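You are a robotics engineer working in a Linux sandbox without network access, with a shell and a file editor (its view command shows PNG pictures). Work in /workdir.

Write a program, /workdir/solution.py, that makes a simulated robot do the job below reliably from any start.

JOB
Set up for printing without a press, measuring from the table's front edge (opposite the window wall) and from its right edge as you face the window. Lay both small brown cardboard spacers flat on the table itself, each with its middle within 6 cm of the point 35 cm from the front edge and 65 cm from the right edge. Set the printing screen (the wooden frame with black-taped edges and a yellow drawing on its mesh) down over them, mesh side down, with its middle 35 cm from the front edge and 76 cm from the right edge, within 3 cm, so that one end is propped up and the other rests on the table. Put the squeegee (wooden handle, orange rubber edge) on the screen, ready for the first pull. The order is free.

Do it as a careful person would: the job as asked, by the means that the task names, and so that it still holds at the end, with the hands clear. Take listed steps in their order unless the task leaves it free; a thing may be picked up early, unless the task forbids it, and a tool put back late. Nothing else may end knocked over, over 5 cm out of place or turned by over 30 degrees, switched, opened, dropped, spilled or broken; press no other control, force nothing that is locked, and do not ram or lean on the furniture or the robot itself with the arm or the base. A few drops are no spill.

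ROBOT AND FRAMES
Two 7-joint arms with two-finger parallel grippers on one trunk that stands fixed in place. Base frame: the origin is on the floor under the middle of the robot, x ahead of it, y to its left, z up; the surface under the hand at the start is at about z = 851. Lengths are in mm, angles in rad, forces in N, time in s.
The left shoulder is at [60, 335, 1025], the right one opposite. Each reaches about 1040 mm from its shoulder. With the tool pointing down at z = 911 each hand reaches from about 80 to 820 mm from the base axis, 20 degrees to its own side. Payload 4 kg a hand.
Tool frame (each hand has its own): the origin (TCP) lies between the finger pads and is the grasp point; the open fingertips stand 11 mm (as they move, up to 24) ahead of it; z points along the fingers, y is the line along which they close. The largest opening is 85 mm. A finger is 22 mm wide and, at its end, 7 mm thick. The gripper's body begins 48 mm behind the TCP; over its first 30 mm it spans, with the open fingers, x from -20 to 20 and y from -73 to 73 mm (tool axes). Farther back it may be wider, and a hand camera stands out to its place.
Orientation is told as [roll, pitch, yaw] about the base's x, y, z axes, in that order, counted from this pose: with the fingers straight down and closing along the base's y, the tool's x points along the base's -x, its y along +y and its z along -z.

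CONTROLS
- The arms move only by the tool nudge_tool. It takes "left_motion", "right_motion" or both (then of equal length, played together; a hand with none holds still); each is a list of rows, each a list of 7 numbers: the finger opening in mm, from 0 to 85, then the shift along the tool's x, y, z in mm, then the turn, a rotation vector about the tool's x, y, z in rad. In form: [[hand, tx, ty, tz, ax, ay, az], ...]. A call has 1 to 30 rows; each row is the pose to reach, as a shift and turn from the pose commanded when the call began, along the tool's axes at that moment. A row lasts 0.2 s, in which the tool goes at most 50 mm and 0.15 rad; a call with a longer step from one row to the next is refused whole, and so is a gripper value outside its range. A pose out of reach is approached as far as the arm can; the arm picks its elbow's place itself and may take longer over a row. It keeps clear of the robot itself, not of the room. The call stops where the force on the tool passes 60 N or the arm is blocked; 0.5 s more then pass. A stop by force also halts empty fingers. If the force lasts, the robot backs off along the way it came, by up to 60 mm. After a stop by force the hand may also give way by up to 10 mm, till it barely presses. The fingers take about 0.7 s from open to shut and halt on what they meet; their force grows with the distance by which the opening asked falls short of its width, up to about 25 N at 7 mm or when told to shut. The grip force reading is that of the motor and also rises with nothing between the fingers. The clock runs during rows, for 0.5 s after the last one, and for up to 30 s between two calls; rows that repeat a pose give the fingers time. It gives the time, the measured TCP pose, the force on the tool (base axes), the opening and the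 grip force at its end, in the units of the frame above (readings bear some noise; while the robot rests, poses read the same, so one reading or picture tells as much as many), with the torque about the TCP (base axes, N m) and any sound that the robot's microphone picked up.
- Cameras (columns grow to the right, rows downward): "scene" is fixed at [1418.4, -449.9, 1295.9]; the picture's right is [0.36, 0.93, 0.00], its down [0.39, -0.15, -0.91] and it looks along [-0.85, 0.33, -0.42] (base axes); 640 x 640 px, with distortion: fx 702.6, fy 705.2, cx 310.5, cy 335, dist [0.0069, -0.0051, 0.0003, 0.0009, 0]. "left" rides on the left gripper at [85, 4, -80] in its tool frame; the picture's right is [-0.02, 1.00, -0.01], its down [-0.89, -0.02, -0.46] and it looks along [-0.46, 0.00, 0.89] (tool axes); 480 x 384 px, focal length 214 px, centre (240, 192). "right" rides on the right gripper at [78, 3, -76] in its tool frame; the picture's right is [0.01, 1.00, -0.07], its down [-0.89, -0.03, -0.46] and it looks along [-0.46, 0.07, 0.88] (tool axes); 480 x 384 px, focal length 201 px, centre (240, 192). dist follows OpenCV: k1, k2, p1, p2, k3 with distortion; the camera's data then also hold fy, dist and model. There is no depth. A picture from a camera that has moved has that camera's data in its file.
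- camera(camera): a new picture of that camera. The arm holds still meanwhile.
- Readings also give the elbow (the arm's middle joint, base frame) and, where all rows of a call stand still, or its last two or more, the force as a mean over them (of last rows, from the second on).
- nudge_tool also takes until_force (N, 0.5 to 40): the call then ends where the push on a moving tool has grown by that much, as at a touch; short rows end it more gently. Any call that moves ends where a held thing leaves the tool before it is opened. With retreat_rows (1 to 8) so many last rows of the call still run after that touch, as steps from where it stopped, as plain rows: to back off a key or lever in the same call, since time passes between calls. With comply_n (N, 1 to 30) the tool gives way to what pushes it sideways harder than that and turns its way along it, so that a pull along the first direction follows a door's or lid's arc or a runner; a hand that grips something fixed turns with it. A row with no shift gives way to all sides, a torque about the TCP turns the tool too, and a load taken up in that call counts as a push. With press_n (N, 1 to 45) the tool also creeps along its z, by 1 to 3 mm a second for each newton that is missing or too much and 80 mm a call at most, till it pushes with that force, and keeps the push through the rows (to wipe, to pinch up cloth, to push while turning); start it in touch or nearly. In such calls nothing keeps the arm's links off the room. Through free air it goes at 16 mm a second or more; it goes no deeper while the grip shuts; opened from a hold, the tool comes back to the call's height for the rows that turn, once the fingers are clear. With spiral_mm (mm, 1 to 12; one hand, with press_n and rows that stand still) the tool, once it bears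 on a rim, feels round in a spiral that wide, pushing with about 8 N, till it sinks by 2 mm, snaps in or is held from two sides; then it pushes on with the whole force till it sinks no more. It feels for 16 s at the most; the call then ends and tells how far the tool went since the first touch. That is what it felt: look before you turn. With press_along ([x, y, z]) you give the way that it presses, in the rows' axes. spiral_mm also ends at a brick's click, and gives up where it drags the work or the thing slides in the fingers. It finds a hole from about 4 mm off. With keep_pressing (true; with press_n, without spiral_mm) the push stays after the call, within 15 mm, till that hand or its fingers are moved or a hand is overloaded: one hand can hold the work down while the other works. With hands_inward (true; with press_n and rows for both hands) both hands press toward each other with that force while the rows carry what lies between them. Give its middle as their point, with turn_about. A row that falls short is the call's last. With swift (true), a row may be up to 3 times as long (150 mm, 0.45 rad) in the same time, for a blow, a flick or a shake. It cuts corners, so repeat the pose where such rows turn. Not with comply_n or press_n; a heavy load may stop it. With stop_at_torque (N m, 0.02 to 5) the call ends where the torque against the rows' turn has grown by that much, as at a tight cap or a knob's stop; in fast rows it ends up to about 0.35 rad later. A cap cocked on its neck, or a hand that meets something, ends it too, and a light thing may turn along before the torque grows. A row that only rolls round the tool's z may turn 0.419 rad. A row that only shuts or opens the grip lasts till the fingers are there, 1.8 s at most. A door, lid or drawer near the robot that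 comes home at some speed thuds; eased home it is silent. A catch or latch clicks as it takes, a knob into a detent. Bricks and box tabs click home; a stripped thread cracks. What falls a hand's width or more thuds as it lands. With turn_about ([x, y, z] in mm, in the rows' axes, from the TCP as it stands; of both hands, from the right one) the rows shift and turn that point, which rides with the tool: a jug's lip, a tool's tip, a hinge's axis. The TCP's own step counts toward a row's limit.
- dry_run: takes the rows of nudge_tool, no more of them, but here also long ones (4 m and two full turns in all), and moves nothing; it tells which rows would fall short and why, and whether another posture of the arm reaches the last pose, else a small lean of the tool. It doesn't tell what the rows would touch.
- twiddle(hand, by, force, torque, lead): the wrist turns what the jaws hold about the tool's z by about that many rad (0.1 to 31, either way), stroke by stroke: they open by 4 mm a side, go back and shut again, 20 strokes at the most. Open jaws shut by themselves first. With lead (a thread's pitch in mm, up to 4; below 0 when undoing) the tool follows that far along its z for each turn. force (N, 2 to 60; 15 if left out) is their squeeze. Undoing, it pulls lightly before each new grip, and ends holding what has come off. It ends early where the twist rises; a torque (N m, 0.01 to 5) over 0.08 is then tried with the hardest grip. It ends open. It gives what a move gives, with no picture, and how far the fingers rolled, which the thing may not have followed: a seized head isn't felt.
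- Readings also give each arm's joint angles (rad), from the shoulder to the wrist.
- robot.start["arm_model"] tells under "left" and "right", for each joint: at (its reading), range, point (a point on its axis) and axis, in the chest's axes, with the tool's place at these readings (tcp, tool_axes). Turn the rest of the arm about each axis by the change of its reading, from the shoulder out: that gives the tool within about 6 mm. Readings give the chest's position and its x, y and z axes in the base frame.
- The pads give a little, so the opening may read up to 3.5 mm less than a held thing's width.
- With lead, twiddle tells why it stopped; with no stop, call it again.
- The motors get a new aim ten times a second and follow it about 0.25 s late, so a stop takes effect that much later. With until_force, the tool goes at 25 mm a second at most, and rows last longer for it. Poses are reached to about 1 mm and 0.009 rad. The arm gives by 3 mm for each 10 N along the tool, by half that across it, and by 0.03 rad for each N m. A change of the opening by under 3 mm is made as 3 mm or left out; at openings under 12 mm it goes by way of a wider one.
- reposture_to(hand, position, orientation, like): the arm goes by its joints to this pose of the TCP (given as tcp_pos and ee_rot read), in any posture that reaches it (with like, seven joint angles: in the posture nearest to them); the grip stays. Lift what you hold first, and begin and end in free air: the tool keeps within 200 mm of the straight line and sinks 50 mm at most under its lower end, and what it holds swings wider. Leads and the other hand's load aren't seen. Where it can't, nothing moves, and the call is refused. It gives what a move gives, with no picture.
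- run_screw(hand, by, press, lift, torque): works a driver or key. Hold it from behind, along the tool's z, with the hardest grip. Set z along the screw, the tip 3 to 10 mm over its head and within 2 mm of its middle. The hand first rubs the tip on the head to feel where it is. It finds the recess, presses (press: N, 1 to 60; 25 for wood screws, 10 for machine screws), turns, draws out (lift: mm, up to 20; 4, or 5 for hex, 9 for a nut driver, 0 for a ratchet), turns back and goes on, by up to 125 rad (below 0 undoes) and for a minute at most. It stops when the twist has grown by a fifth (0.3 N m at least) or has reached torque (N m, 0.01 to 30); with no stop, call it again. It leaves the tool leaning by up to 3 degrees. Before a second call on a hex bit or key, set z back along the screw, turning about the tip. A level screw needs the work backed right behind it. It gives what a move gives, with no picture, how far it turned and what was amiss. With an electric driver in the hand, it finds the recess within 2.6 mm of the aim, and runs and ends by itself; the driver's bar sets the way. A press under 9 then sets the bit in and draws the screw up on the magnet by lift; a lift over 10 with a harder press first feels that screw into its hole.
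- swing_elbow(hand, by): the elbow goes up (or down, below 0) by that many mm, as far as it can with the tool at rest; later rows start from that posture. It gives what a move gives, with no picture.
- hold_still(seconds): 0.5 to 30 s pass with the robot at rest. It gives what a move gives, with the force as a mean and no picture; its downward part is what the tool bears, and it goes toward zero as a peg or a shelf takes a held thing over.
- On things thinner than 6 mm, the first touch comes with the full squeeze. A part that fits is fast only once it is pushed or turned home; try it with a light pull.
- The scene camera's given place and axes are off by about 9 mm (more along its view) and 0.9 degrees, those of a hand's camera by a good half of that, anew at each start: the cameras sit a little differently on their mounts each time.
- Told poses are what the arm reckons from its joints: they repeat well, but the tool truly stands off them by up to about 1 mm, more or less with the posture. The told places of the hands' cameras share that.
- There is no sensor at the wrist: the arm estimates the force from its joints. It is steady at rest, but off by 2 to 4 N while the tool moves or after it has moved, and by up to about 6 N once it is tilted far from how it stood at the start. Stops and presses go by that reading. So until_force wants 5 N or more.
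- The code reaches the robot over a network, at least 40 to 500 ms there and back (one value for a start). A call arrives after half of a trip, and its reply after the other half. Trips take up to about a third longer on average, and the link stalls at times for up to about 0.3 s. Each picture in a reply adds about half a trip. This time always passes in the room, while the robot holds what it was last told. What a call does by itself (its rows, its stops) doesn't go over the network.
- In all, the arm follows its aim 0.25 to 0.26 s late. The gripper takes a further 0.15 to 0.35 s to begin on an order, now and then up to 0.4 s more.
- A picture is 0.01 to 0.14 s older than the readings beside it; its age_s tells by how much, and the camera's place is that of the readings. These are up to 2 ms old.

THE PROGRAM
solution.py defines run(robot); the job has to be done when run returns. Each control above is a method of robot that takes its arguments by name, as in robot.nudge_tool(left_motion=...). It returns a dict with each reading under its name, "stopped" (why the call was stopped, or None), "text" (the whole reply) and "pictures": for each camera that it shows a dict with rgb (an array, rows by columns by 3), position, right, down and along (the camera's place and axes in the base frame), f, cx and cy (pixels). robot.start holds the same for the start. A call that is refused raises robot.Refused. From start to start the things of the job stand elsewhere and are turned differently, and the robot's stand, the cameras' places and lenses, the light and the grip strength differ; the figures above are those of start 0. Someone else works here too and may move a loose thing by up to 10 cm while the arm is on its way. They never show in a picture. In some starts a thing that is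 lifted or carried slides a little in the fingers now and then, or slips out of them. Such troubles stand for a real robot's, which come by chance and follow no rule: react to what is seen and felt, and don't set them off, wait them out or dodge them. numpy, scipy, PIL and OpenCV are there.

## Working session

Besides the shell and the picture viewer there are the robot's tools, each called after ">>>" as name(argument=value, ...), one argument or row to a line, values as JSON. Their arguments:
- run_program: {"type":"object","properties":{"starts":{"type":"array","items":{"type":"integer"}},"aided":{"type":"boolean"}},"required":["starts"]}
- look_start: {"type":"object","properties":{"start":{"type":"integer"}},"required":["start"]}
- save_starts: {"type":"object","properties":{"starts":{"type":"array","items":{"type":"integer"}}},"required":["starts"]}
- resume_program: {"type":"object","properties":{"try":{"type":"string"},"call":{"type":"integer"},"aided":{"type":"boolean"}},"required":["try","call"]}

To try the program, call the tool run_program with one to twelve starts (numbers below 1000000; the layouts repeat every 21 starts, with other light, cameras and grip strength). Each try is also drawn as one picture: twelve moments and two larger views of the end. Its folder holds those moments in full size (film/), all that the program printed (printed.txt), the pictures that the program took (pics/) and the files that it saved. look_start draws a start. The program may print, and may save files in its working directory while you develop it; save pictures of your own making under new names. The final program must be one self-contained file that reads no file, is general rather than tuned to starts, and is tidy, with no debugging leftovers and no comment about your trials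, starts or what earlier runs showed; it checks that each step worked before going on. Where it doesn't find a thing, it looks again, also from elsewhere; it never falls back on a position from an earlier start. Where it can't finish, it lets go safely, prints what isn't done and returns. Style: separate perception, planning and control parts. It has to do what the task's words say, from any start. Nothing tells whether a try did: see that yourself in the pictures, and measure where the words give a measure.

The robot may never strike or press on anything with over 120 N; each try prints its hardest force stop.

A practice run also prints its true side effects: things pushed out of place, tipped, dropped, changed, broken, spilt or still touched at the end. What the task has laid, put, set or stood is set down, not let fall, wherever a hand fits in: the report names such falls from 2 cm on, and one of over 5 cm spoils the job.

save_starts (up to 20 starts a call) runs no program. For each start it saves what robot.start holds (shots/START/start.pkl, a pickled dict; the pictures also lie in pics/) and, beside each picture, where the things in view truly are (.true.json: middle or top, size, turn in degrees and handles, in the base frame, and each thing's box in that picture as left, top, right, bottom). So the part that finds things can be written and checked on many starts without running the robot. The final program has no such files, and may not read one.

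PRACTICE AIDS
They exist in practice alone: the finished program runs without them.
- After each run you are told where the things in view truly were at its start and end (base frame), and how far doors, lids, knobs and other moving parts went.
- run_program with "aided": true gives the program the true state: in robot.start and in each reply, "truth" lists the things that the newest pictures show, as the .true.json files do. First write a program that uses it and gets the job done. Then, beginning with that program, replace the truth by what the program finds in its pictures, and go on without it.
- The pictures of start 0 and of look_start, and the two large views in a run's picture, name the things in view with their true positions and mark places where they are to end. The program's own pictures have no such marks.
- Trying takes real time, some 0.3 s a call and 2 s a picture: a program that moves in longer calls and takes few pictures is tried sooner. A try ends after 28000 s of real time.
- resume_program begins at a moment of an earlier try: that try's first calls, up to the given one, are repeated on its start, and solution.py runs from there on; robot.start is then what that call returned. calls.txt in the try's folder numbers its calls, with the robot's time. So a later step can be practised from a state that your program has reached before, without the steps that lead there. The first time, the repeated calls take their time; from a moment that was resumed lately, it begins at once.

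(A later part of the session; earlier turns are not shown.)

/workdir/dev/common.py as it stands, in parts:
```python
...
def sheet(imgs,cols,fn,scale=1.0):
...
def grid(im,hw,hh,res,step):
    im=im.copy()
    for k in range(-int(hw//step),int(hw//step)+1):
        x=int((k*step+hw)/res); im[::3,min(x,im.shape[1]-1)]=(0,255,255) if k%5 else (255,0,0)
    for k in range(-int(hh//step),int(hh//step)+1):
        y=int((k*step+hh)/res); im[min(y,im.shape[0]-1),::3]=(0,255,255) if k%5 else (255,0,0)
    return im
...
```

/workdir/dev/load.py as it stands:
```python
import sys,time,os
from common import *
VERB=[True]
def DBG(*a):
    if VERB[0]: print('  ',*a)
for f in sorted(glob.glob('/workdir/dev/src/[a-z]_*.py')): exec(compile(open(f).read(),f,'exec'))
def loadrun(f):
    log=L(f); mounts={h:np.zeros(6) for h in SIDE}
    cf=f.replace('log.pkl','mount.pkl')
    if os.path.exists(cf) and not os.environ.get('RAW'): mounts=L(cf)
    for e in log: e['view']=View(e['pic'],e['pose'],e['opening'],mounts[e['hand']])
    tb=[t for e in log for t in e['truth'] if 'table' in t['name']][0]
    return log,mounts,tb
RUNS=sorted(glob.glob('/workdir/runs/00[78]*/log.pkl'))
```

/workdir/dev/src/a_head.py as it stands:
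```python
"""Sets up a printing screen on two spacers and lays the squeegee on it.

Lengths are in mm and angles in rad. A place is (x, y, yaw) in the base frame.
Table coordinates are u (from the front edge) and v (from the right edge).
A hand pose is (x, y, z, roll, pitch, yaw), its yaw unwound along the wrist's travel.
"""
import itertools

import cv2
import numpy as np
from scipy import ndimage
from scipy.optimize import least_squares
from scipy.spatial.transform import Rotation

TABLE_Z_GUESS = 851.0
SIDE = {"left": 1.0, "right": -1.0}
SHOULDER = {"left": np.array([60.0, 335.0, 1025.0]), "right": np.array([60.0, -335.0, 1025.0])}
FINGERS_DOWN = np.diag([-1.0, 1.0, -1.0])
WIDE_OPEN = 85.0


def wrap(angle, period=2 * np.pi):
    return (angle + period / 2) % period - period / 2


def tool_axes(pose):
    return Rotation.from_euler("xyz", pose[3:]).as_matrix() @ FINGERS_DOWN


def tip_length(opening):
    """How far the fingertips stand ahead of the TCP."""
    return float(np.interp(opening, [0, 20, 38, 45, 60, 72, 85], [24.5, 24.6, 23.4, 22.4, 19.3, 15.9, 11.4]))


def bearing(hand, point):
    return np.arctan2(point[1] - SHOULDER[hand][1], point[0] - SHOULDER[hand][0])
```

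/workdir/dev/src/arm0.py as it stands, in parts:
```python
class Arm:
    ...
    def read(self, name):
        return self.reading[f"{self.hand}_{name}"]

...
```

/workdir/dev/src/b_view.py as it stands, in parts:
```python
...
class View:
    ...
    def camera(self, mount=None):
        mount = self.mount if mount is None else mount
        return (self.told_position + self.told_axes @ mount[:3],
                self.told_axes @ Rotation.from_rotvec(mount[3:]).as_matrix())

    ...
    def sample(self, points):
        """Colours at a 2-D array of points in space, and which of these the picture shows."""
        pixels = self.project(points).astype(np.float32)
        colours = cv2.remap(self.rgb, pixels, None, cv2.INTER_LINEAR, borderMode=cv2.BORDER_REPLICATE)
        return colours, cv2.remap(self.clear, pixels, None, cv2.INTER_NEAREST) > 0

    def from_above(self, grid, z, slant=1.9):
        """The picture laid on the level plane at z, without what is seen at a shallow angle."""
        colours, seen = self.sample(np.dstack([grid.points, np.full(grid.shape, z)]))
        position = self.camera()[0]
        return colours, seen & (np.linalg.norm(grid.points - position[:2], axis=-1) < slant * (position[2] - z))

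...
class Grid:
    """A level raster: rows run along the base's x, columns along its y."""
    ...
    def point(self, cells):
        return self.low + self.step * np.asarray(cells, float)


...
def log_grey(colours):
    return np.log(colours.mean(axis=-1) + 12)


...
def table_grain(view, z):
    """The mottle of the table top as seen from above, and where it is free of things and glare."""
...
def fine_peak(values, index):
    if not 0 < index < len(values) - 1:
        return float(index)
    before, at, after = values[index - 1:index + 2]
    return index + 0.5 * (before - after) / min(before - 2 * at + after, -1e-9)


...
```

View /workdir/dev/v.png

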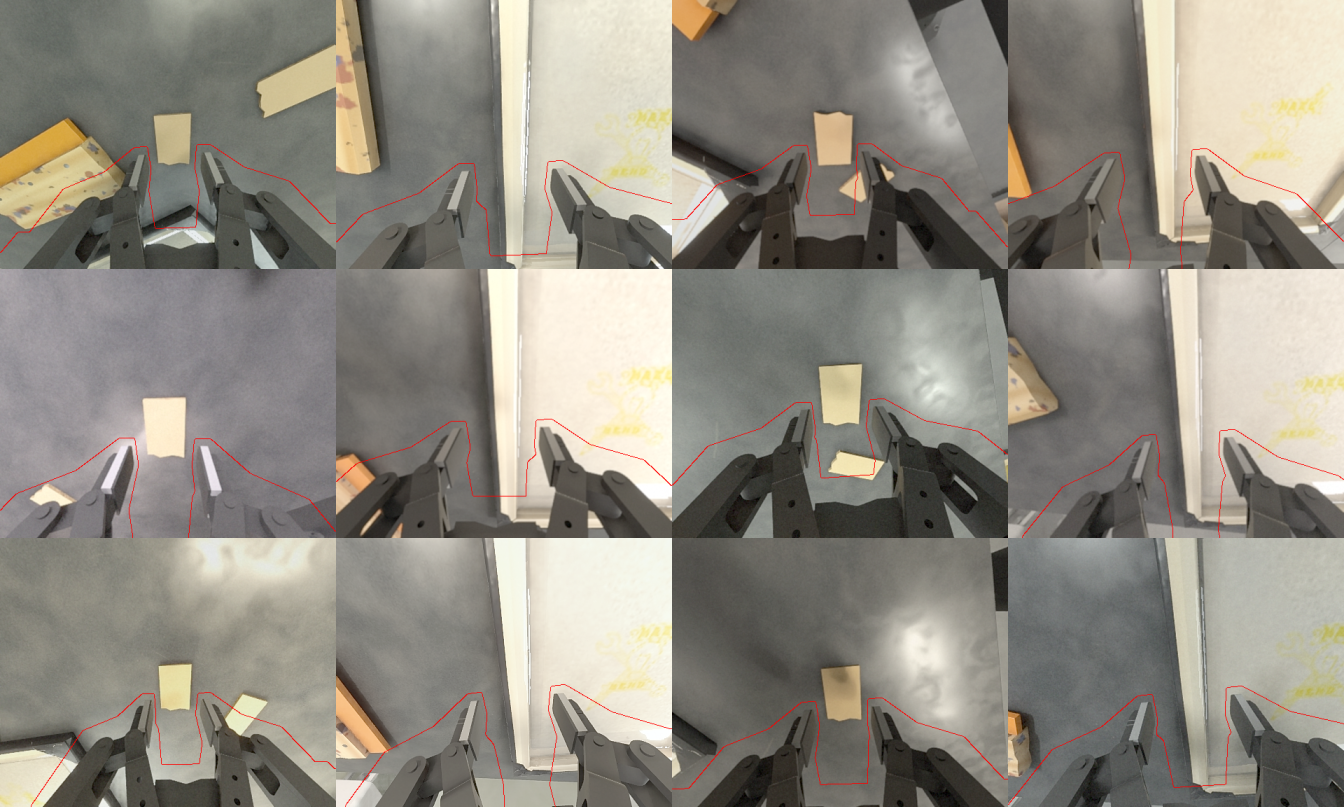

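```bash
cd /workdir/dev; cat > src/c_table.py <<'E'

# ---------------------------------------------------------------- perception: the table

def heading(angle):
    return np.array([np.cos(angle), np.sin(angle)])


def to_base(place, local):
    """Points given in the axes of a place, in base coordinates."""
    return place[:2] + np.asarray(local, float) @ np.array([heading(place[2]), heading(place[2] + np.pi / 2)])


def to_local(place, points):
    return (np.asarray(points, float) - place[:2]) @ np.array([heading(place[2]), heading(place[2] + np.pi / 2)]).T


def warmth(colours):
    """How much yellower than the grey table each spot is; glare stays near zero."""
    return np.log((colours[..., 0] + colours[..., 1] + 24) / (2 * colours[..., 2] + 24))


def shared_steps(views, z, axis):
    """Where most views see a step in brightness across a base axis. What lies below the table's plane shifts."""
    votes, voters = np.zeros(WORKSPACE.shape), np.zeros(WORKSPACE.shape)
    for view in views:
        colours, seen = view.from_above(WORKSPACE, z)
        seen = ndimage.minimum_filter(seen, 7)
        slope = np.abs(ndimage.gaussian_filter(log_grey(colours), np.roll((0.9, 4.0), axis), np.roll((1, 0), axis)))
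        crest = (slope >= ndimage.maximum_filter1d(slope, 21, axis)) & (slope > 0.012)
        votes += ndimage.maximum_filter1d(crest, 3, axis) & seen
        voters += seen
    return votes / (voters + 1.5)


def shared_grain(views, z):
    """How well the views agree on the mottle at each spot: high on the bare table, low beyond its edges."""
    grains = [table_grain(view, z) for view in views]
    total, power, count = (sum(parts) for parts in zip(*((g, g * g, seen.astype(int)) for g, seen in grains)))
    agreement = cv2.blur(total ** 2 - power, (15, 15)) / (cv2.blur(power * np.maximum(count - 1, 0), (15, 15)) + 1e-5)
    return np.clip(agreement, 0, 1)


def rough_table(views, z):
    """The front right corner as a place: two square lines of shared steps with table on their inner side only."""
    steps, grain = [shared_steps(views, z, axis) for axis in (0, 1)], shared_grain(views, z)
    offsets = (np.arange(150.0, 600.0, 2.0), np.arange(-760.0, -250.0, 2.0))
    spans = (np.arange(-550.0, 600.0, 4.0), np.arange(250.0, 950.0, 4.0))

    def along_lines(image, yaw, axis):
        across, along = np.meshgrid(offsets[axis], spans[axis], indexing="ij")
        points = to_base(np.array([0, 0, yaw]), np.dstack([along, across] if axis else [across, along]))
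        cells = ((points - WORKSPACE.low) / WORKSPACE.step)[..., ::-1].astype(np.float32)
        return cv2.remap(image.astype(np.float32), cells, None, cv2.INTER_LINEAR).mean(axis=1)

    def best_line(yaw, axis):
        table = np.pad(along_lines(grain, yaw, axis), 15, mode="edge")
        inner, outer = table[30:], table[:-30]
        score = along_lines(steps[axis], yaw, axis) * (inner + 0.02) / (inner + 3 * outer + 0.08)
        return score.max(), offsets[axis][score.argmax()]

    lines = [(best_line(yaw, 0), best_line(yaw, 1), yaw) for yaw in np.radians(np.arange(-16, 16, 0.2))]
    front, right, yaw = max(lines, key=lambda line: line[0][0] + line[1][0])
    DBG('rough table', round(front[0], 2), round(right[0], 2))
    if min(front[0], right[0]) < 0.1:
        return None
    return np.array([*to_base(np.array([0, 0, yaw]), (front[1], right[1])), yaw])


def edge_points(view, table, z, axis):
    """Exact points of one table edge in one view, from stretches of 40 mm."""
    across = np.arange(-9.0, 9.1, 0.5)
    starts = np.arange(10.0, 1050.0 if axis == 0 else 620.0, 40.0)
    a, b = np.meshgrid(across, (starts[:, None] + np.arange(0.0, 40.0, 2.0)).ravel())
    points = np.dstack([to_base(table, np.dstack([b, a] if axis else [a, b])), np.full(a.shape, z)])
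    colours, seen = view.sample(points)
    seen &= np.linalg.norm(points - view.camera()[0], axis=-1) < 560
    profiles = np.log(colours + 12).reshape(len(starts), -1, len(across), 3).mean(axis=1)
    slopes = ndimage.gaussian_filter1d(profiles, 1.5, axis=1, order=1)
    sees_dark_side = to_local(table, view.camera()[0][:2])[axis] < 0
    slopes = slopes.mean(axis=-1) if sees_dark_side else np.abs(slopes).mean(axis=-1)
    found = []
    for start, slope, whole in zip(starts, slopes, seen.reshape(len(starts), -1).all(axis=1)):
        peak = slope.argmax()
        if whole and slope[peak] > 0.008 and abs(across[peak]) < 6:
            found.append(np.roll((across[0] + 0.5 * fine_peak(slope, peak), start + 19), axis))
    return to_base(table, np.reshape(found, (-1, 2)))


def find_table(views, z):
    """The table's front right corner as a place, whose axes are u and v. None if an edge is unclear."""
    rough = rough_table(views, z)
    if rough is None:
        return None
    edges = [np.concatenate([edge_points(view, rough, z, axis) for view in views]) for axis in (0, 1)]

    def offsets(table):
        return [to_local(table, edges[axis])[:, axis] for axis in (0, 1)]

    if min(map(len, edges)) < 10:
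        return None
    table = least_squares(lambda t: np.concatenate(offsets(t)), rough, loss="cauchy", x_scale=(1, 1, 0.002)).x
    DBG('edges', [(len(o), int((np.abs(o) < 1.5).sum())) for o in offsets(table)])
    return table if min((np.abs(o) < 1.5).sum() for o in offsets(table)) >= 10 else None

E
cat >> load.py <<'E'
def true_table(tb,yaw=None):
    a=np.radians(tb['yaw']+90) if yaw is None else yaw
    return np.array([*to_base(np.array([*tb['centre'][:2],a]),(-665,-766)),a])
E
cat > t_tab.py <<'E'
from load import *
for k,f in enumerate(RUNS):
    log,m,tb=loadrun(f); z=tb['foot_top_z'][1]; t=time.time()
    vs=[e['view'] for e in log if e['tag']=='survey']
    T=find_table(vs,z)
    print(f[14:26],None if T is None else (to_local(T,tb['centre'][:2]).round(1),round(np.degrees(T[2])-tb['yaw']-90,2)),round(time.time()-t,1))
    if k==1:
        ims=[v.from_above(WORKSPACE,z) for v in vs]
        med=np.nanmedian([np.where(s[...,None],c,np.nan) for c,s in ims],axis=0)
        sheet([np.nan_to_num(med).astype(np.uint8)]+[(255*x).astype(np.uint8) for x in (np.maximum(shared_steps(vs,z,0),shared_steps(vs,z,1)),shared_grain(vs,z))],3,'v.png',0.7)
E
python3 t_tab.py 2>/dev/null | paste - - -
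```

```text
   rough table 0.32 0.39	   edges [(86, 80), (53, 52)]	007_start1/l (array([664.8, 766.5]), np.float64(0.35)) 2.7
   rough table 0.4 0.35	   edges [(142, 130), (34, 34)]	007_start3/l (array([664.2, 765.5]), np.float64(-0.32)) 2.4
   rough table 0.36 0.34	   edges [(130, 108), (36, 36)]	008_start0/l (array([663.4, 765.2]), np.float64(0.29)) 2.5
   rough table 0.44 0.26	   edges [(122, 96), (22, 19)]	008_start10/ (array([664.9, 765.2]), np.float64(0.1)) 2.6
   rough table 0.35 0.3	   edges [(130, 105), (17, 17)]	008_start16/ (array([664.5, 765.2]), np.float64(0.05)) 2.6
   rough table 0.34 0.36	   edges [(145, 127), (30, 29)]	008_start17/ (array([664.5, 766. ]), np.float64(0.12)) 2.5
   rough table 0.34 0.33	   edges [(127, 117), (39, 39)]	008_start18/ (array([663.7, 766.5]), np.float64(-0.41)) 2.5
   rough table 0.36 0.39	   edges [(96, 88), (40, 37)]	008_start2/l (array([664.6, 765.7]), np.float64(0.07)) 2.5
   rough table 0.31 0.32	   edges [(143, 127), (38, 37)]	008_start4/l (array([665.2, 764.6]), np.float64(0.34)) 2.4
   rough table 0.49 0.34	   edges [(131, 128), (31, 31)]	008_start5/l (array([664.5, 765.5]), np.float64(0.01)) 2.7
   rough table 0.35 0.32	   edges [(93, 76), (35, 35)]	008_start6/l (array([663.3, 767.4]), np.float64(0.31)) 2.6
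   rough table 0.33 0.38	   edges [(91, 78), (52, 48)]	008_start7/l (array([665.7, 765.3]), np.float64(0.48)) 2.4
   rough table 0.36 0.33	   edges [(102, 89), (33, 33)]	008_start8/l (array([664.5, 765.4]), np.float64(-0.33)) 2.4
   rough table 0.41 0.28	   edges [(105, 101), (39, 38)]	008_start9/l (array([664.9, 763.8]), np.float64(-0.03)) 2.4
```

View /workdir/dev/v.png

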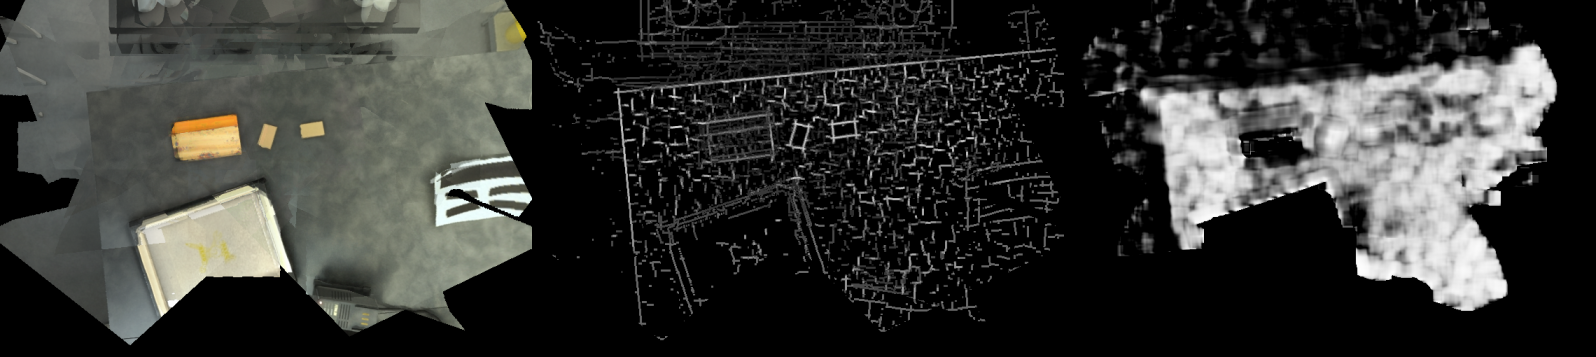

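```bash
cd /workdir/dev; cat > t_col.py <<'E'
from load import *
import collections
S=collections.defaultdict(list)
def place(t):
    off={'cardboard spacer':90,'squeegee':-90,'printing screen':90}[t['name']]
    return np.array([*t['centre'][:2],np.radians(t['yaw']+off)])
def patch(v,pl,xr,yr,z):
    a,b=np.meshgrid(np.linspace(*xr,8),np.linspace(*yr,8)); P=np.dstack([to_base(pl,np.dstack([a,b])),a*0+z])
    c,s=v.sample(P); pos=v.camera()[0]
    if s.mean()<0.9 or np.linalg.norm(P[4,4,:2]-pos[:2])>1.3*(pos[2]-z): return None
    return np.median(c[s],axis=0)
def add(v,T,tb,tag):
    z=tb['foot_top_z'][1]; tab=true_table(tb)
    c,s=v.from_above(WORKSPACE,z); uv=to_local(tab,WORKSPACE.points); s&=(uv>5).all(-1)&(uv[...,0]<600)&(uv[...,1]<900)
    for t in T:
        if t['name'] in('cardboard spacer','squeegee','printing screen'):
            l=np.abs(to_local(place(t),WORKSPACE.points)); s&=~((l[...,0]<t['size'][1]/2+45)&(l[...,1]<t['size'][0]/2+45))
    if s.sum()<500: return
    ref=np.median(c[s],axis=0)
    def feat(k): return [k.mean(),log_grey(k)-log_grey(ref),warmth(k)-warmth(ref),np.log((k[0]+12)/(k[1]+12))-np.log((ref[0]+12)/(ref[1]+12))]
    S['table'].append([ref.mean(),0,warmth(ref),np.log((ref[0]+12)/(ref[1]+12))])
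    cb=cv2.blur(c,(3,3)); g=log_grey(cb)-log_grey(ref); gl=s&(g>0.45)
    if gl.sum()>20: S['glare'].append([np.percentile(cb[gl].mean(-1),95),np.percentile(g[gl],95),np.percentile(warmth(cb)[gl],95)-warmth(ref),0])
    for t in T:
        for n,xr,yr,dz in {'cardboard spacer':[('spacer',(-15,15),(-6,6),4)],'squeegee':[('handle',(-35,15),(-60,60),22),('blade',(38,45),(-60,60),14)],'printing screen':[('mesh',(-100,100),(-150,150),2),('wood',(-141,-135),(-120,120),18)]}.get(t['name'],[]):
            k=patch(v,place(t),xr,yr,z+dz)
            if k is not None: S[n].append(feat(k)); S['_'+n].append((tag,k))
if __name__=='__main__':
  for f in RUNS:
    log,m,tb=loadrun(f)
    allT={t['name']:t for e in log[::-1] for t in e['truth']}
    for i,e in enumerate(log): add(e['view'],e['truth']+[t for n,t in allT.items() if n not in [u['name'] for u in e['truth']]],tb,(f[14:26],i))
  np.set_printoptions(suppress=True,precision=2,linewidth=200)
  for n,v in S.items():
    if n[0]!='_': print(n,len(v),*np.percentile(v,[0,2,50,98,100],axis=0).T,sep=' ')
  for n in ('spacer','blade','handle'):
    o=np.argsort(np.array(S[n])[:,2])[:4]; print(n,[S['_'+n][i] for i in o])
E
python3 t_col.py | sed 's/, dtype=float32//g'
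```

```text
table 280 [ 53.94  59.05  89.45 129.35 138.2 ] [0. 0. 0. 0. 0.] [-0.1  -0.08  0.06  0.15  0.17] [-0.06 -0.06  0.01  0.08  0.09]
glare 182 [110.68 129.49 200.05 252.67 254.83] [0.46 0.48 0.72 1.13 1.26] [-0.1  -0.08  0.01  0.07  0.08] [0. 0. 0. 0. 0.]
spacer 266 [ 98.62 138.16 199.83 236.99 245.97] [0.28 0.4  0.66 0.93 0.99] [-0.06  0.1   0.34  0.48  0.5 ] [-0.07 -0.04  0.09  0.2   0.22]
handle 102 [139.83 144.83 193.04 234.27 254.15] [0.21 0.41 0.75 1.   1.06] [0.08 0.12 0.32 0.46 0.51] [-0.01 -0.    0.14  0.21  0.23]
blade 107 [106.6  115.03 152.66 201.94 217.62] [-0.01  0.1   0.5   0.95  1.05] [0.14 0.31 0.85 1.38 1.41] [0.07 0.15 0.39 0.53 0.57]
wood 38 [166.97 170.31 221.24 254.66 254.67] [0.68 0.72 0.95 1.22 1.26] [-0.05  0.01  0.12  0.19  0.2 ] [-0.04 -0.03  0.04  0.07  0.07]
mesh 8 [186.91 188.04 216.49 233.86 234.01] [0.64 0.65 0.91 1.1  1.12] [0.05 0.05 0.08 0.12 0.12] [-0.   -0.    0.03  0.05  0.05]
spacer [(('008_start9/l', 13), array([248.01, 244.71, 245.19])), (('008_start17/', 1), array([240.06, 247.59, 217.49])), (('008_start17/', 0), array([234.09, 241.81, 192.91])), (('008_start9/l', 1), array([255.  , 252.98, 216.71]))]
blade [(('008_start4/l', 18), array([241.03, 220.06, 191.77])), (('008_start4/l', 10), array([229.03, 205.4 , 173.98])), (('008_start4/l', 11), array([240.  , 194.63, 152.09])), (('008_start18/', 9), array([207.16, 157.71, 126.69]))]
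handle [(('008_start6/l', 11), array([254.73, 254.47, 253.27])), (('008_start2/l', 13), array([236.39, 235.22, 224.04])), (('008_start8/l', 11), array([228.09, 230.62, 179.92])), (('008_start5/l', 8), array([243.35, 242.32, 188.06]))]
```

```bash
cd /workdir/dev; cat >> load.py <<'E'
OFF={'cardboard spacer':90,'squeegee':-90,'printing screen':90}
def tplace(t): return np.array([*t['centre'][:2],np.radians(t['yaw']+OFF[t['name']])])
E
cat > t_avg.py <<'E'
from load import *
out=[]
for name,tags,hx,hy,dz,res in (('printing screen',('schigh',),170,220,18,0.5),('squeegee',('sqhigh',),65,100,22,0.25),('cardboard spacer',('spacer',),40,30,4,0.125)):
    acc=0;w=0
    for f in RUNS:
        log,m,tb=loadrun(f); z=tb['foot_top_z'][1]
        for e in log:
            if e['tag'] in tags:
                t=min([t for t in e['truth'] if t['name']==name],key=lambda t:np.linalg.norm(t['centre'][:2]-e['pose'][:2]))
                b,a=np.meshgrid(np.arange(-hy,hy+.01,res),np.arange(-hx,hx+.01,res))
                c,s=e['view'].sample(np.dstack([to_base(tplace(t),np.dstack([a,b])),a*0+z+dz])); acc=acc+c*s[...,None]; w=w+s[...,None]
    im=acc/np.maximum(w,1); g=im@np.array([1.08,1.08,-1.16])
    for ax,h,lim in ((0,hx,hy*0.4),(1,hy,hx*0.3)):
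        n=g.shape[1-ax]//2;k=int(lim/res)
        p=g[:,n-k:n+k].mean(1) if ax==0 else g[n-k:n+k].mean(0)
        d=np.gradient(ndimage.gaussian_filter1d(p,1))/res
        print(name,ax,[(round(float(-h+res*fine_peak(np.abs(d),i)),1),int(d[i])) for i in range(1,len(d)-1) if abs(d[i])>6 and abs(d[i])>=abs(d[i-1:i+2]).max()])
    out.append(grid(im.astype(np.uint8),hy,hx,res,10))
H=max(o.shape[0] for o in out)
cv2.imwrite('v.png',cv2.resize(np.hstack([np.pad(o,((0,H-o.shape[0]),(0,0),(0,0))) for o in out])[...,::-1],None,fx=0.75,fy=0.75,interpolation=cv2.INTER_AREA))
E
python3 t_avg.py
```

```text
printing screen 0 [(-152.3, 6), (-146.8, 64), (-126.1, -26), (-122.5, -12), (-34.2, -7), (99.1, -10), (111.5, 11), (124.9, 17), (144.3, -39), (150.7, 9), (153.2, -11)]
printing screen 1 [(-195.5, 21), (-162.3, -6), (168.5, 12), (199.6, -50)]
squeegee 0 [(-53.0, 82), (-49.3, -6), (-38.2, 6), (-34.3, 10), (25.4, -6), (27.4, 13), (31.7, 9), (51.3, -91)]
squeegee 1 [(-90.0, 82), (-60.3, -10), (-55.7, 7), (-2.4, -6), (2.7, 6), (43.1, -7), (56.4, -8), (60.8, 6), (89.9, -70)]
cardboard spacer 0 [(-31.8, 71), (32.6, -51)]
cardboard spacer 1 [(-19.2, 110), (19.1, -98)]
```

View /workdir/dev/v.png

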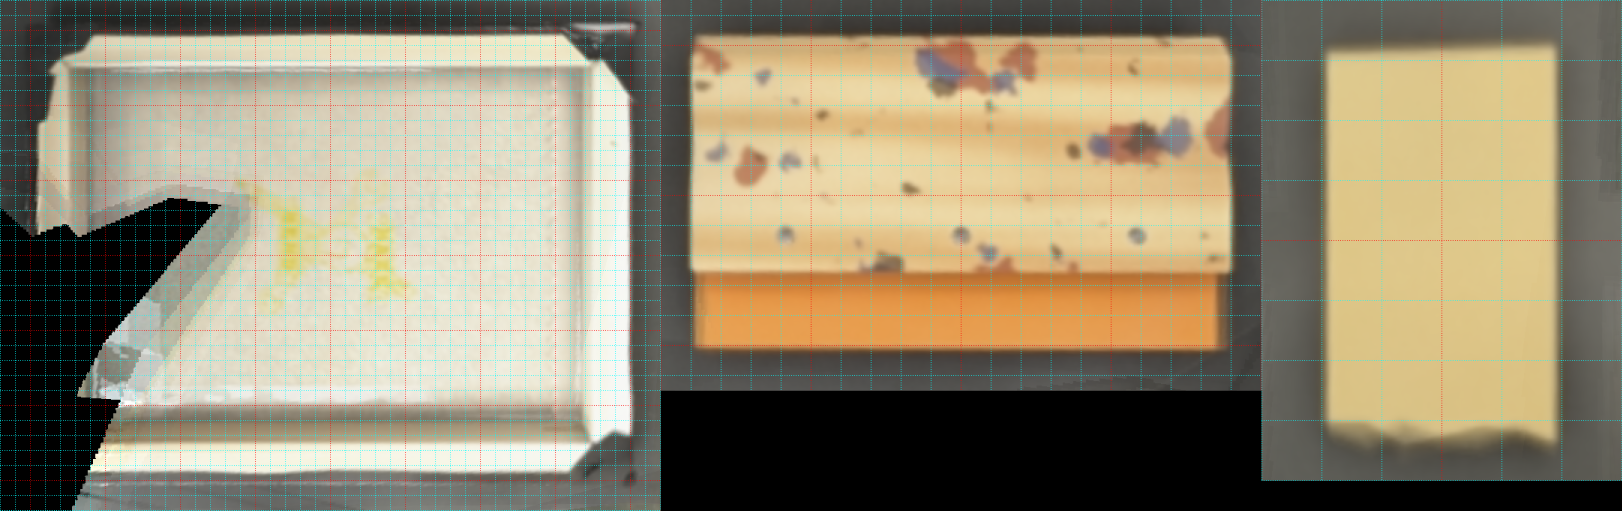

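```bash
cd /workdir/dev; sed -i 's/^import itertools$/import itertools\nfrom dataclasses import dataclass/' src/a_head.py; cat > src/d_things.py <<'E'

# ---------------------------------------------------------------- perception: the things

BRIGHTER = np.array([1, 1, 1]) / 3
BROWNER = np.array([1.0, 0.6, -0.9])
PALER = np.array([-0.5, 0.3, 0.8])


@dataclass(frozen=True, eq=False)
class Edge:
    """A straight edge of a thing, across its own axis; its inner side has more of `tint` than its outer."""
    axis: int
    offset: float
    span: tuple
    height: float
    tint: np.ndarray
    is_outline: bool = False


@dataclass(frozen=True, eq=False)
class Kind:
    """What a sort of thing looks like. `paint` lists its bands along its x: (from, to, half length, level)."""
    name: str
    half: tuple
    height: float
    symmetry: float
    cell: float
    paint: tuple
    edges: tuple


SPACER = Kind("spacer", (32.0, 19.0), 4.0, np.pi, 3.0, ((-32, 32, 19, 1.0),), (
    *(Edge(0, s * 32.0, (-13, 13), 4.0, BROWNER) for s in (-1, 1)),
    *(Edge(1, s * 19.0, (-25, 25), 4.0, BROWNER) for s in (-1, 1))))
SQUEEGEE = Kind("squeegee", (53.5, 90.0), 22.0, 2 * np.pi, 5.0, ((-53, 25, 90, 0.45), (25, 53, 88, 1.0)), (
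    *(Edge(1, s * 90.0, (-40, 18), 22.0, BROWNER, is_outline=True) for s in (-1, 1)),
    Edge(0, -53.5, (-78, 78), 16.0, BROWNER, is_outline=True),
    Edge(0, 25.5, (-78, 78), 22.0, PALER, is_outline=True),
    Edge(0, 53.5, (-78, 78), 14.3, BROWNER)))
SCREEN = Kind("screen", (154.0, 203.0), 18.0, np.pi, 8.0, ((-145, 145, 197, 1.0),), (
    *(Edge(0, s * 145.5, (-150, 150), 18.0, BRIGHTER) for s in (-1, 1)),
    *(Edge(1, s * 197.5, (-85, 85), 18.0, BRIGHTER) for s in (-1, 1))))


@dataclass(eq=False)
class Sighting:
    """A thing as found in one view; `shown` is the share of its edges that the view had in sight."""
    kind: Kind
    place: np.ndarray
    shown: float
    distance: float


def on_table(table, points, margin):
    return (to_local(table, points) > margin).all(axis=-1)


def contrast_to_table(view, grid, z):
    """Brightness and warmth from above, counted from those of the bare table."""
    colours, seen = view.from_above(grid, z)
    light, warm = log_grey(colours), warmth(colours)
    if not seen.any():
        return light, warm, seen
    bare = seen & (light <= np.percentile(light[seen], 15) + 0.3)
    return light - np.median(light[bare]), warm - np.median(warm[bare]), seen


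def likely_places(view, kind, z, count):
    """The places where the kind's colour pattern fits the view best, by a masked correlation."""
    foot = view.camera()[0][:2]
    extent = min(1.9 * (view.camera()[0][2] - z), 520.0) + kind.half[1]
    grid = Grid(foot - extent, foot + extent, kind.cell)
    light, warm, seen = contrast_to_table(view, grid, z + kind.height)
    image = {SPACER: np.clip(warm / 0.25, 0, 1), SQUEEGEE: np.clip(warm, 0, 1.2), SCREEN: np.clip(light / 0.6, 0, 1)}[kind]
    seen = seen.astype(np.float32)
    image = image.astype(np.float32) * seen
    rim = 2.5 * kind.cell
    radius = kind.cell * np.ceil(np.hypot(*np.add(kind.half, rim)) / kind.cell)
    stencil = Grid((-radius, -radius), (radius + 1, radius + 1), kind.cell)
    yaws = np.arange(0, kind.symmetry, np.radians(4 if kind is SCREEN else 9))

    def summed(values, weights):
        return cv2.filter2D(values, -1, weights.astype(np.float32), borderType=cv2.BORDER_CONSTANT)

    scores = []
    for yaw in yaws:
        x, y = np.moveaxis(to_local(np.array([0, 0, yaw]), stencil.points), -1, 0)
        window = (np.abs(x) < kind.half[0] + rim) & (np.abs(y) < kind.half[1] + rim)
        pattern = sum(level * ((x > a) & (x <= b) & (np.abs(y) < half)) for a, b, half, level in kind.paint)
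        n = np.maximum(summed(seen, window), 1)
        image_sum, pattern_sum = summed(image, window), summed(seen, pattern)
        both = summed(image, pattern) - image_sum * pattern_sum / n
        image_spread = summed(image ** 2, window) - image_sum ** 2 / n + 0.003 * window.sum()
        pattern_spread = summed(seen, pattern ** 2) - pattern_sum ** 2 / n + 0.003 * window.sum()
        scores.append(both / np.sqrt(np.abs(image_spread * pattern_spread)) * (n > 0.35 * window.sum()))
    best, which = np.max(scores, axis=0), np.argmax(scores, axis=0)
    peaks = np.argwhere((best == ndimage.maximum_filter(best, 9)) & (best > 0.5))
    peaks = sorted(map(tuple, peaks), key=lambda cell: -best[cell])[:count]
    return [np.array([*grid.point(cell), yaws[which[cell]]]) for cell in peaks]


def trace_edge(view, edge, place, z, search):
    """Follows an edge near where `place` puts it. Returns its points in sight and how sharp each is."""
    outward = np.sign(edge.offset)
    across, along = np.arange(-search, search + 0.1, 0.5), np.linspace(*edge.span, 16)
    a, b = np.meshgrid(edge.offset + outward * across, along)
    points = to_base(place, np.dstack([b, a] if edge.axis else [a, b]))
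    colours, seen = view.sample(np.dstack([points, np.full(a.shape, z + edge.height)]))
    drop = -ndimage.gaussian_filter1d(colours @ edge.tint, 2.0, axis=1, order=1, mode="nearest")
    drop, along = drop[seen.all(axis=1)], along[seen.all(axis=1)]
    offsets = [edge.offset + outward * (across[0] + 0.5 * fine_peak(row, row.argmax())) for row in drop]
    return to_base(place, np.roll(np.column_stack([offsets, along]), edge.axis, axis=1)), drop.max(axis=1)


def fit_edges(view, kind, place, z):
    """Refines a place on the thing's edges. Returns a Sighting, or None if the view doesn't bear it out."""
    eye = view.camera()[0]
    stance = to_local(place, eye[:2])
    edges = [e for e in kind.edges if not e.is_outline
             or np.sign(e.offset) * (stance[e.axis] - e.offset) < 0.15 * (eye[2] - z)]
    scale = np.array([1, 1, 1 / max(kind.half)])
    for search in (2.0 * kind.cell, 6.0, 4.0):
        traces, start = [trace_edge(view, edge, place, z, search) for edge in edges], place

        def misses(p):
            return [to_local(p, points[sharp > 1.2])[:, e.axis] - e.offset for e, (points, sharp) in zip(edges, traces)]

        place = least_squares(lambda p: np.concatenate([*misses(p), 0.1 * (p - start) / scale]), start,
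                              loss="cauchy", f_scale=search / 3, x_scale=scale).x
    distance = np.linalg.norm(eye - [*place[:2], z])
    hits = np.array([(np.abs(miss) < 1.8 + distance / 250).sum() for miss in misses(place)])
    in_sight = np.array([len(points) for points, _ in traces])
    per_axis = [sum(hit for hit, edge in zip(hits, edges) if edge.axis == axis) for axis in (0, 1)]
    if min(per_axis) < 6 or hits.sum() < 0.7 * in_sight.sum():
        return None
    if kind is SPACER and hits.min() < 6 and (np.sort(hits)[1] < 12 or in_sight.min() < 12):
        return None
    return Sighting(kind, place, hits.sum() / (16 * len(kind.edges)), distance)


def find_things(view, kind, table, z):
    """All things of a kind that the view shows lying at the height z."""
    found = []
    for place in likely_places(view, kind, z, 6 if kind is SPACER else 2):
        sighting = fit_edges(view, kind, place, z) if on_table(table, place[:2], -10) else None
        if sighting and all(np.linalg.norm(sighting.place[:2] - f.place[:2]) > min(kind.half) for f in found):
            found.append(sighting)
    return found

E
cat > t_det.py <<'E'
from load import *
import collections
VERB[0]=False
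K={'cardboard spacer':SPACER,'squeegee':SQUEEGEE,'printing screen':SCREEN}
E=collections.defaultdict(list);TM=collections.defaultdict(list)
for f in RUNS:
    log,m,tb=loadrun(f); z=tb['foot_top_z'][1]; tab=true_table(tb)
    allT=[t for e in log for t in e['truth']]
    for i,e in enumerate(log):
        v=e['view']
        for n,k in K.items():
            t0=time.time(); S=find_things(v,k,tab,z); TM[n].append(time.time()-t0)
            T=[t for t in e['truth'] if t['name']==n]
            for s in S:
                t=min([t for t in allT if t['name']==n],key=lambda t:np.linalg.norm(s.place[:2]-t['centre'][:2])); tp=tplace(t)
                d=to_local(tp,s.place[:2]); da=np.degrees(wrap(s.place[2]-tp[2],k.symmetry))
                if np.abs(d).max()>6 or abs(da)>5: print('FALSE',f[14:26],i,n,to_local(tab,s.place[:2]).round(),d.round(),round(da),round(s.shown,2),round(s.distance))
                else: E[n,e['tag']].append([*d,da])
            for t in T:
                tp=tplace(t); P=to_base(tp,np.dstack(np.meshgrid(np.linspace(-1,1,9)*k.half[0]*1.1,np.linspace(-1,1,9)*k.half[1]*1.1)))
                vis=v.sample(np.dstack([P,P[...,0]*0+z+k.height]))[1].mean(); pos=v.camera()[0]
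                if vis>(0.99 if k is SPACER else 0.7) and np.linalg.norm(tp[:2]-pos[:2])<1.1*(pos[2]-z) and not any(np.linalg.norm(s.place[:2]-tp[:2])<10 for s in S): print('MISS',f[14:26],i,n,round(vis,2))
np.set_printoptions(suppress=True,precision=1)
for k,v in sorted(E.items()): v=np.array(v); print(k,len(v),'mean',v.mean(0),'sd',v.std(0),'max',np.abs(v).max(0))
print({k:np.mean(v).round(2) for k,v in TM.items()})
E
python3 t_det.py > o.txt; grep -c FALSE o.txt; grep -c MISS o.txt; grep FALSE o.txt | head -20;  grep MISS o.txt | head -20; grep -v -e FALSE -e MISS o.txt
```

```text
68
9
FALSE 007_start1/l 11 cardboard spacer [267. 175.] [ 74. 380.] -21 0.7 300
FALSE 007_start1/l 11 printing screen [165. 348.] [-317.  134.] -12 0.45 381
FALSE 007_start1/l 12 printing screen [160. 467.] [-294.  251.] -12 0.38 242
FALSE 007_start3/l 0 cardboard spacer [203. 253.] [ 125. -222.] -68 0.77 632
FALSE 007_start3/l 8 cardboard spacer [116. 402.] [ -13. -119.] -64 0.72 469
FALSE 007_start3/l 13 cardboard spacer [201. 395.] [ 69. -92.] -66 0.7 416
FALSE 008_start0/l 8 cardboard spacer [123. 206.] [236. 179.] -54 0.73 338
FALSE 008_start0/l 13 cardboard spacer [ 62. 329.] [174.  56.] 40 0.7 329
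FALSE 008_start10/ 4 printing screen [495. 379.] [51. 55.] -90 0.34 489
FALSE 008_start10/ 8 cardboard spacer [205.  22.] [-337.  470.] 68 0.73 379
FALSE 008_start16/ 1 cardboard spacer [ 89. 182.] [-321. -140.] -34 0.73 399
FALSE 008_start16/ 9 cardboard spacer [ 76. 183.] [-326. -128.] -30 0.73 329
FALSE 008_start16/ 12 cardboard spacer [166. 298.] [-181. -144.] -33 0.75 314
FALSE 008_start16/ 12 squeegee [124. 251.] [ 7. -2.] 0 0.4 344
FALSE 008_start16/ 13 cardboard spacer [ 57. 249.] [-281.  -77.] -33 0.72 388
FALSE 008_start16/ 18 cardboard spacer [ 73. 178.] [-333. -128.] -27 0.77 435
FALSE 008_start17/ 8 cardboard spacer [106. 112.] [ -94. -480.] 8 0.7 330
FALSE 008_start17/ 15 squeegee [132. 565.] [129. 366.] 84 0.15 243
FALSE 008_start18/ 1 cardboard spacer [163. 114.] [-322. -132.] -81 0.7 440
FALSE 008_start18/ 9 cardboard spacer [178. 180.] [-255. -123.] 9 0.7 302
MISS 007_start3/l 8 squeegee 0.74
MISS 008_start17/ 0 cardboard spacer 1.0
MISS 008_start4/l 4 squeegee 0.78
MISS 008_start4/l 8 squeegee 0.72
MISS 008_start6/l 11 squeegee 0.96
MISS 008_start7/l 13 squeegee 0.78
MISS 008_start8/l 8 squeegee 0.75
MISS 008_start9/l 2 cardboard spacer 1.0
MISS 008_start9/l 5 cardboard spacer 1.0
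('cardboard spacer', 'schigh') 2 mean [ 0.3 -0.3  0.9] sd [0.6 0.3 0.4] max [0.9 0.5 1.3]
('cardboard spacer', 'spacer') 34 mean [ 0.3 -0.   0.3] sd [0.7 0.5 0.3] max [2.2 1.1 1.2]
('cardboard spacer', 'sqhigh') 4 mean [ 0.3 -0.2  0.3] sd [0.3 0.1 0.5] max [0.8 0.3 1.1]
('cardboard spacer', 'survey') 193 mean [0.1 0.1 0.3] sd [0.8 0.6 0.5] max [2.8 3.1 3.3]
('printing screen', 'schigh') 13 mean [-1.2  2.4  0. ] sd [0.7 1.  0.2] max [2.4 4.6 0.4]
('printing screen', 'survey') 28 mean [-1.5  2.8  0.1] sd [1.1 0.9 0.4] max [3.7 5.2 1.4]
('squeegee', 'schigh') 12 mean [ 0.1 -0.2  0.1] sd [0.7 0.6 0.4] max [1.6 1.7 0.6]
('squeegee', 'spacer') 2 mean [ 1.8 -2.2 -0.4] sd [1.2 1.8 0.2] max [3.  4.  0.6]
('squeegee', 'sqhigh') 14 mean [-0.1 -0.  -0. ] sd [0.5 0.7 0.3] max [1.1 1.8 0.5]
('squeegee', 'squeegee') 13 mean [-0.3 -0.1 -0. ] sd [0.4 0.9 0.3] max [1.1 2.3 0.5]
('squeegee', 'survey') 76 mean [ 0.2  0.  -0. ] sd [1.3 0.8 0.3] max [5.8 2.7 1. ]
{'cardboard spacer': np.float64(0.53), 'squeegee': np.float64(0.87), 'printing screen': np.float64(0.39)}
```

```bash
cd /workdir/dev; python3 - <<'E'
s=open('src/d_things.py').read()
a=s.index('def fit_edges'); 
s=s[:a]+'''def fit_edges(view, kind, place, z):
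    """Refines a place on the thing's edges. Returns a Sighting, or None if the view doesn't bear it out."""
    eye = view.camera()[0]
    stance = to_local(place, eye[:2])
    edges = [e for e in kind.edges if not e.is_outline
             or np.sign(e.offset) * (stance[e.axis] - e.offset) < 0.15 * (eye[2] - z)]
    scale = np.array([1, 1, 1 / max(kind.half)])
    for search in (2.0 * kind.cell, 6.0, 4.0):
        traces, start = [trace_edge(view, edge, place, z, search) for edge in edges], place
        faint = max(1.2, 0.12 * np.percentile(np.concatenate([[0], *(sharp for _, sharp in traces)]), 70))

        def misses(p):
            return [to_local(p, points[sharp > faint])[:, e.axis] - e.offset for e, (points, sharp) in zip(edges, traces)]

        place = least_squares(lambda p: np.concatenate([*misses(p), 0.1 * (p - start) / scale]), start,
                              loss="cauchy", f_scale=search / 3, x_scale=scale).x
    distance = np.linalg.norm(eye - [*place[:2], z])
    hits = np.array([(np.abs(miss) < 1.8 + distance / 250).sum() for miss in misses(place)])
    in_sight = np.array([len(points) for points, _ in traces])
    per_axis = [sum(hit for hit, edge in zip(hits, edges) if edge.axis == axis) for axis in (0, 1)]
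    if min(per_axis) < 6 or hits.sum() < 0.75 * in_sight.sum() or (in_sight - hits).max() > 9:
        return None
    return Sighting(kind, place, hits.sum() / (16 * len(kind.edges)), distance)


def colours_agree(view, kind, place, z):
    """Whether the colours within the outline, and just around it, are those of this kind."""
    x, y = np.meshgrid(*(np.linspace(-half - 10, half + 10, 48) for half in kind.half))
    colours, seen = view.sample(np.dstack([to_base(place, np.dstack([x, y])), np.full(x.shape, z + 0.8 * kind.height)]))
    bands = [colours[seen & (x > a + 5) & (x < b - 5) & (np.abs(y) < half - 5)] for a, b, half, _ in kind.paint]
    around = colours[seen & ((np.abs(x) > kind.half[0] + 3) | (np.abs(y) > kind.half[1] + 3))]
    if min(map(len, [around, *bands])) < 60:
        return False
    if kind is SCREEN:
        return np.percentile(log_grey(bands[0]), 10) > np.percentile(log_grey(around), 40) + 0.3
    tones = [np.median(warmth(band)) - np.percentile(warmth(around), 30) for band in bands]
    if kind is SQUEEGEE:
        return tones[1] > 0.25 and tones[1] > tones[0] + 0.12 and tones[0] > 0.03
    return 0.06 < tones[0] < 0.7


def find_things(view, kind, z, centre, radius):
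    """The things of a kind that the view shows lying at the height z, within a radius of a point."""
    found = []
    for place in likely_places(view, kind, z, centre, radius):
        sighting = fit_edges(view, kind, place, z)
        if (sighting and colours_agree(view, kind, sighting.place, z)
                and all(apart(sighting.place, other.place) > min(kind.half) for other in found)):
            found.append(sighting)
    return found

'''
s=s.replace('''def likely_places(view, kind, z, count):''','''def likely_places(view, kind, z, centre, radius):''')
s=s.replace('''    foot = view.camera()[0][:2]
    extent = min(1.9 * (view.camera()[0][2] - z), 520.0) + kind.half[1]
    grid = Grid(foot - extent, foot + extent, kind.cell)
''','''    rim = 2.5 * kind.cell
    size = kind.cell * np.ceil(np.hypot(*np.add(kind.half, rim)) / kind.cell)
    grid = Grid(centre[:2] - radius - size, centre[:2] + radius + size, kind.cell)
''')
s=s.replace('''    rim = 2.5 * kind.cell
    radius = kind.cell * np.ceil(np.hypot(*np.add(kind.half, rim)) / kind.cell)
    stencil = Grid((-radius, -radius), (radius + 1, radius + 1), kind.cell)
''','''    stencil = Grid((-size, -size), (size + 1, size + 1), kind.cell)
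''')
s=s.replace('''(best > 0.5))
    peaks = sorted(map(tuple, peaks), key=lambda cell: -best[cell])[:count]''','''(best > 0.5) & (apart(grid.points, centre) < radius))
    peaks = sorted(map(tuple, peaks), key=lambda cell: -best[cell])[:8 if kind is SPACER else 3]''')
open('src/d_things.py','w').write(s)
s=open('src/c_table.py').read()
s=s.replace('''def to_base(''','''def apart(a, b):
    return np.linalg.norm(np.asarray(a)[..., :2] - np.asarray(b)[..., :2], axis=-1)


def to_base(''',1)
open('src/c_table.py','w').write(s)
E
sed -i 's/find_things(v,k,tab,z)/find_things(v,k,z,v.camera()[0],min(1.4*(v.camera()[0][2]-z),420))/' t_det.py
python3 t_det.py > o.txt; grep -c FALSE o.txt; grep -c MISS o.txt; grep FALSE o.txt | head -20;  grep MISS o.txt | head -20; grep -v -e FALSE -e MISS o.txt | cut -c1-40
```

```text
54
13
FALSE 007_start1/l 3 cardboard spacer [687. 608.] [-485.  155.] 53 0.47 463
FALSE 007_start1/l 4 cardboard spacer [480. 304.] [-172.  349.] -8 0.27 468
FALSE 007_start1/l 4 cardboard spacer [666. 634.] [-477.  123.] 53 0.88 470
FALSE 007_start1/l 9 cardboard spacer [135. 219.] [177. 287.] -13 0.27 358
FALSE 007_start1/l 10 cardboard spacer [164. 168.] [171. 345.] -22 0.33 459
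FALSE 007_start1/l 10 cardboard spacer [674. 186.] [-302.  535.] 79 0.36 451
FALSE 007_start1/l 18 cardboard spacer [502. 249.] [-171.  408.] 43 0.5 353
FALSE 007_start3/l 4 cardboard spacer [193. 265.] [ 112. -215.] -56 0.66 530
FALSE 007_start3/l 18 cardboard spacer [485. 277.] [376. -90.] -80 0.5 368
FALSE 008_start0/l 0 cardboard spacer [ 59. 334.] [172.  51.] 33 0.47 482
FALSE 008_start0/l 5 cardboard spacer [ 52. 337.] [174.  44.] 14 0.23 526
FALSE 008_start0/l 9 cardboard spacer [ 54. 219.] [267. 116.] 38 0.64 350
FALSE 008_start0/l 9 cardboard spacer [425. 312.] [-31. 356.] 52 0.42 384
FALSE 008_start0/l 13 cardboard spacer [-223.  700.] [ 314. -200.] -76 0.39 461
FALSE 008_start10/ 4 printing screen [495. 378.] [51. 55.] -90 0.33 489
FALSE 008_start10/ 13 cardboard spacer [ 77. 114.] [-179.  464.] -39 0.55 475
FALSE 008_start16/ 7 cardboard spacer [143. 512.] [-12. -12.] -88 0.31 398
FALSE 008_start16/ 12 squeegee [124. 251.] [ 7. -2.] 0 0.39 344
FALSE 008_start16/ 18 cardboard spacer [ 72. 178.] [-333. -128.] -27 0.78 435
FALSE 008_start16/ 19 cardboard spacer [175. 225.] [-239. -190.] -34 0.48 256
MISS 007_start3/l 8 squeegee 0.74
MISS 008_start17/ 0 cardboard spacer 1.0
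MISS 008_start18/ 9 squeegee 1.0
MISS 008_start4/l 4 squeegee 0.78
MISS 008_start4/l 8 squeegee 0.72
MISS 008_start4/l 10 squeegee 1.0
MISS 008_start4/l 18 squeegee 1.0
MISS 008_start5/l 11 squeegee 1.0
MISS 008_start5/l 17 squeegee 0.88
MISS 008_start6/l 11 squeegee 0.96
MISS 008_start7/l 13 squeegee 0.78
MISS 008_start8/l 8 squeegee 0.75
MISS 008_start9/l 2 cardboard spacer 1.0
('cardboard spacer', 'schigh') 6 mean [-
('cardboard spacer', 'spacer') 45 mean [
('cardboard spacer', 'sqhigh') 8 mean [0
('cardboard spacer', 'survey') 234 mean 
('printing screen', 'schigh') 13 mean [-
('printing screen', 'survey') 23 mean [-
('squeegee', 'schigh') 11 mean [ 0.1 -0.
('squeegee', 'spacer') 1 mean [ 3.  -0.4
('squeegee', 'sqhigh') 14 mean [-0.1 -0.
('squeegee', 'squeegee') 12 mean [-0.3 -
('squeegee', 'survey') 73 mean [ 0.2  0.
{'cardboard spacer': np.float64(0.48), '
```

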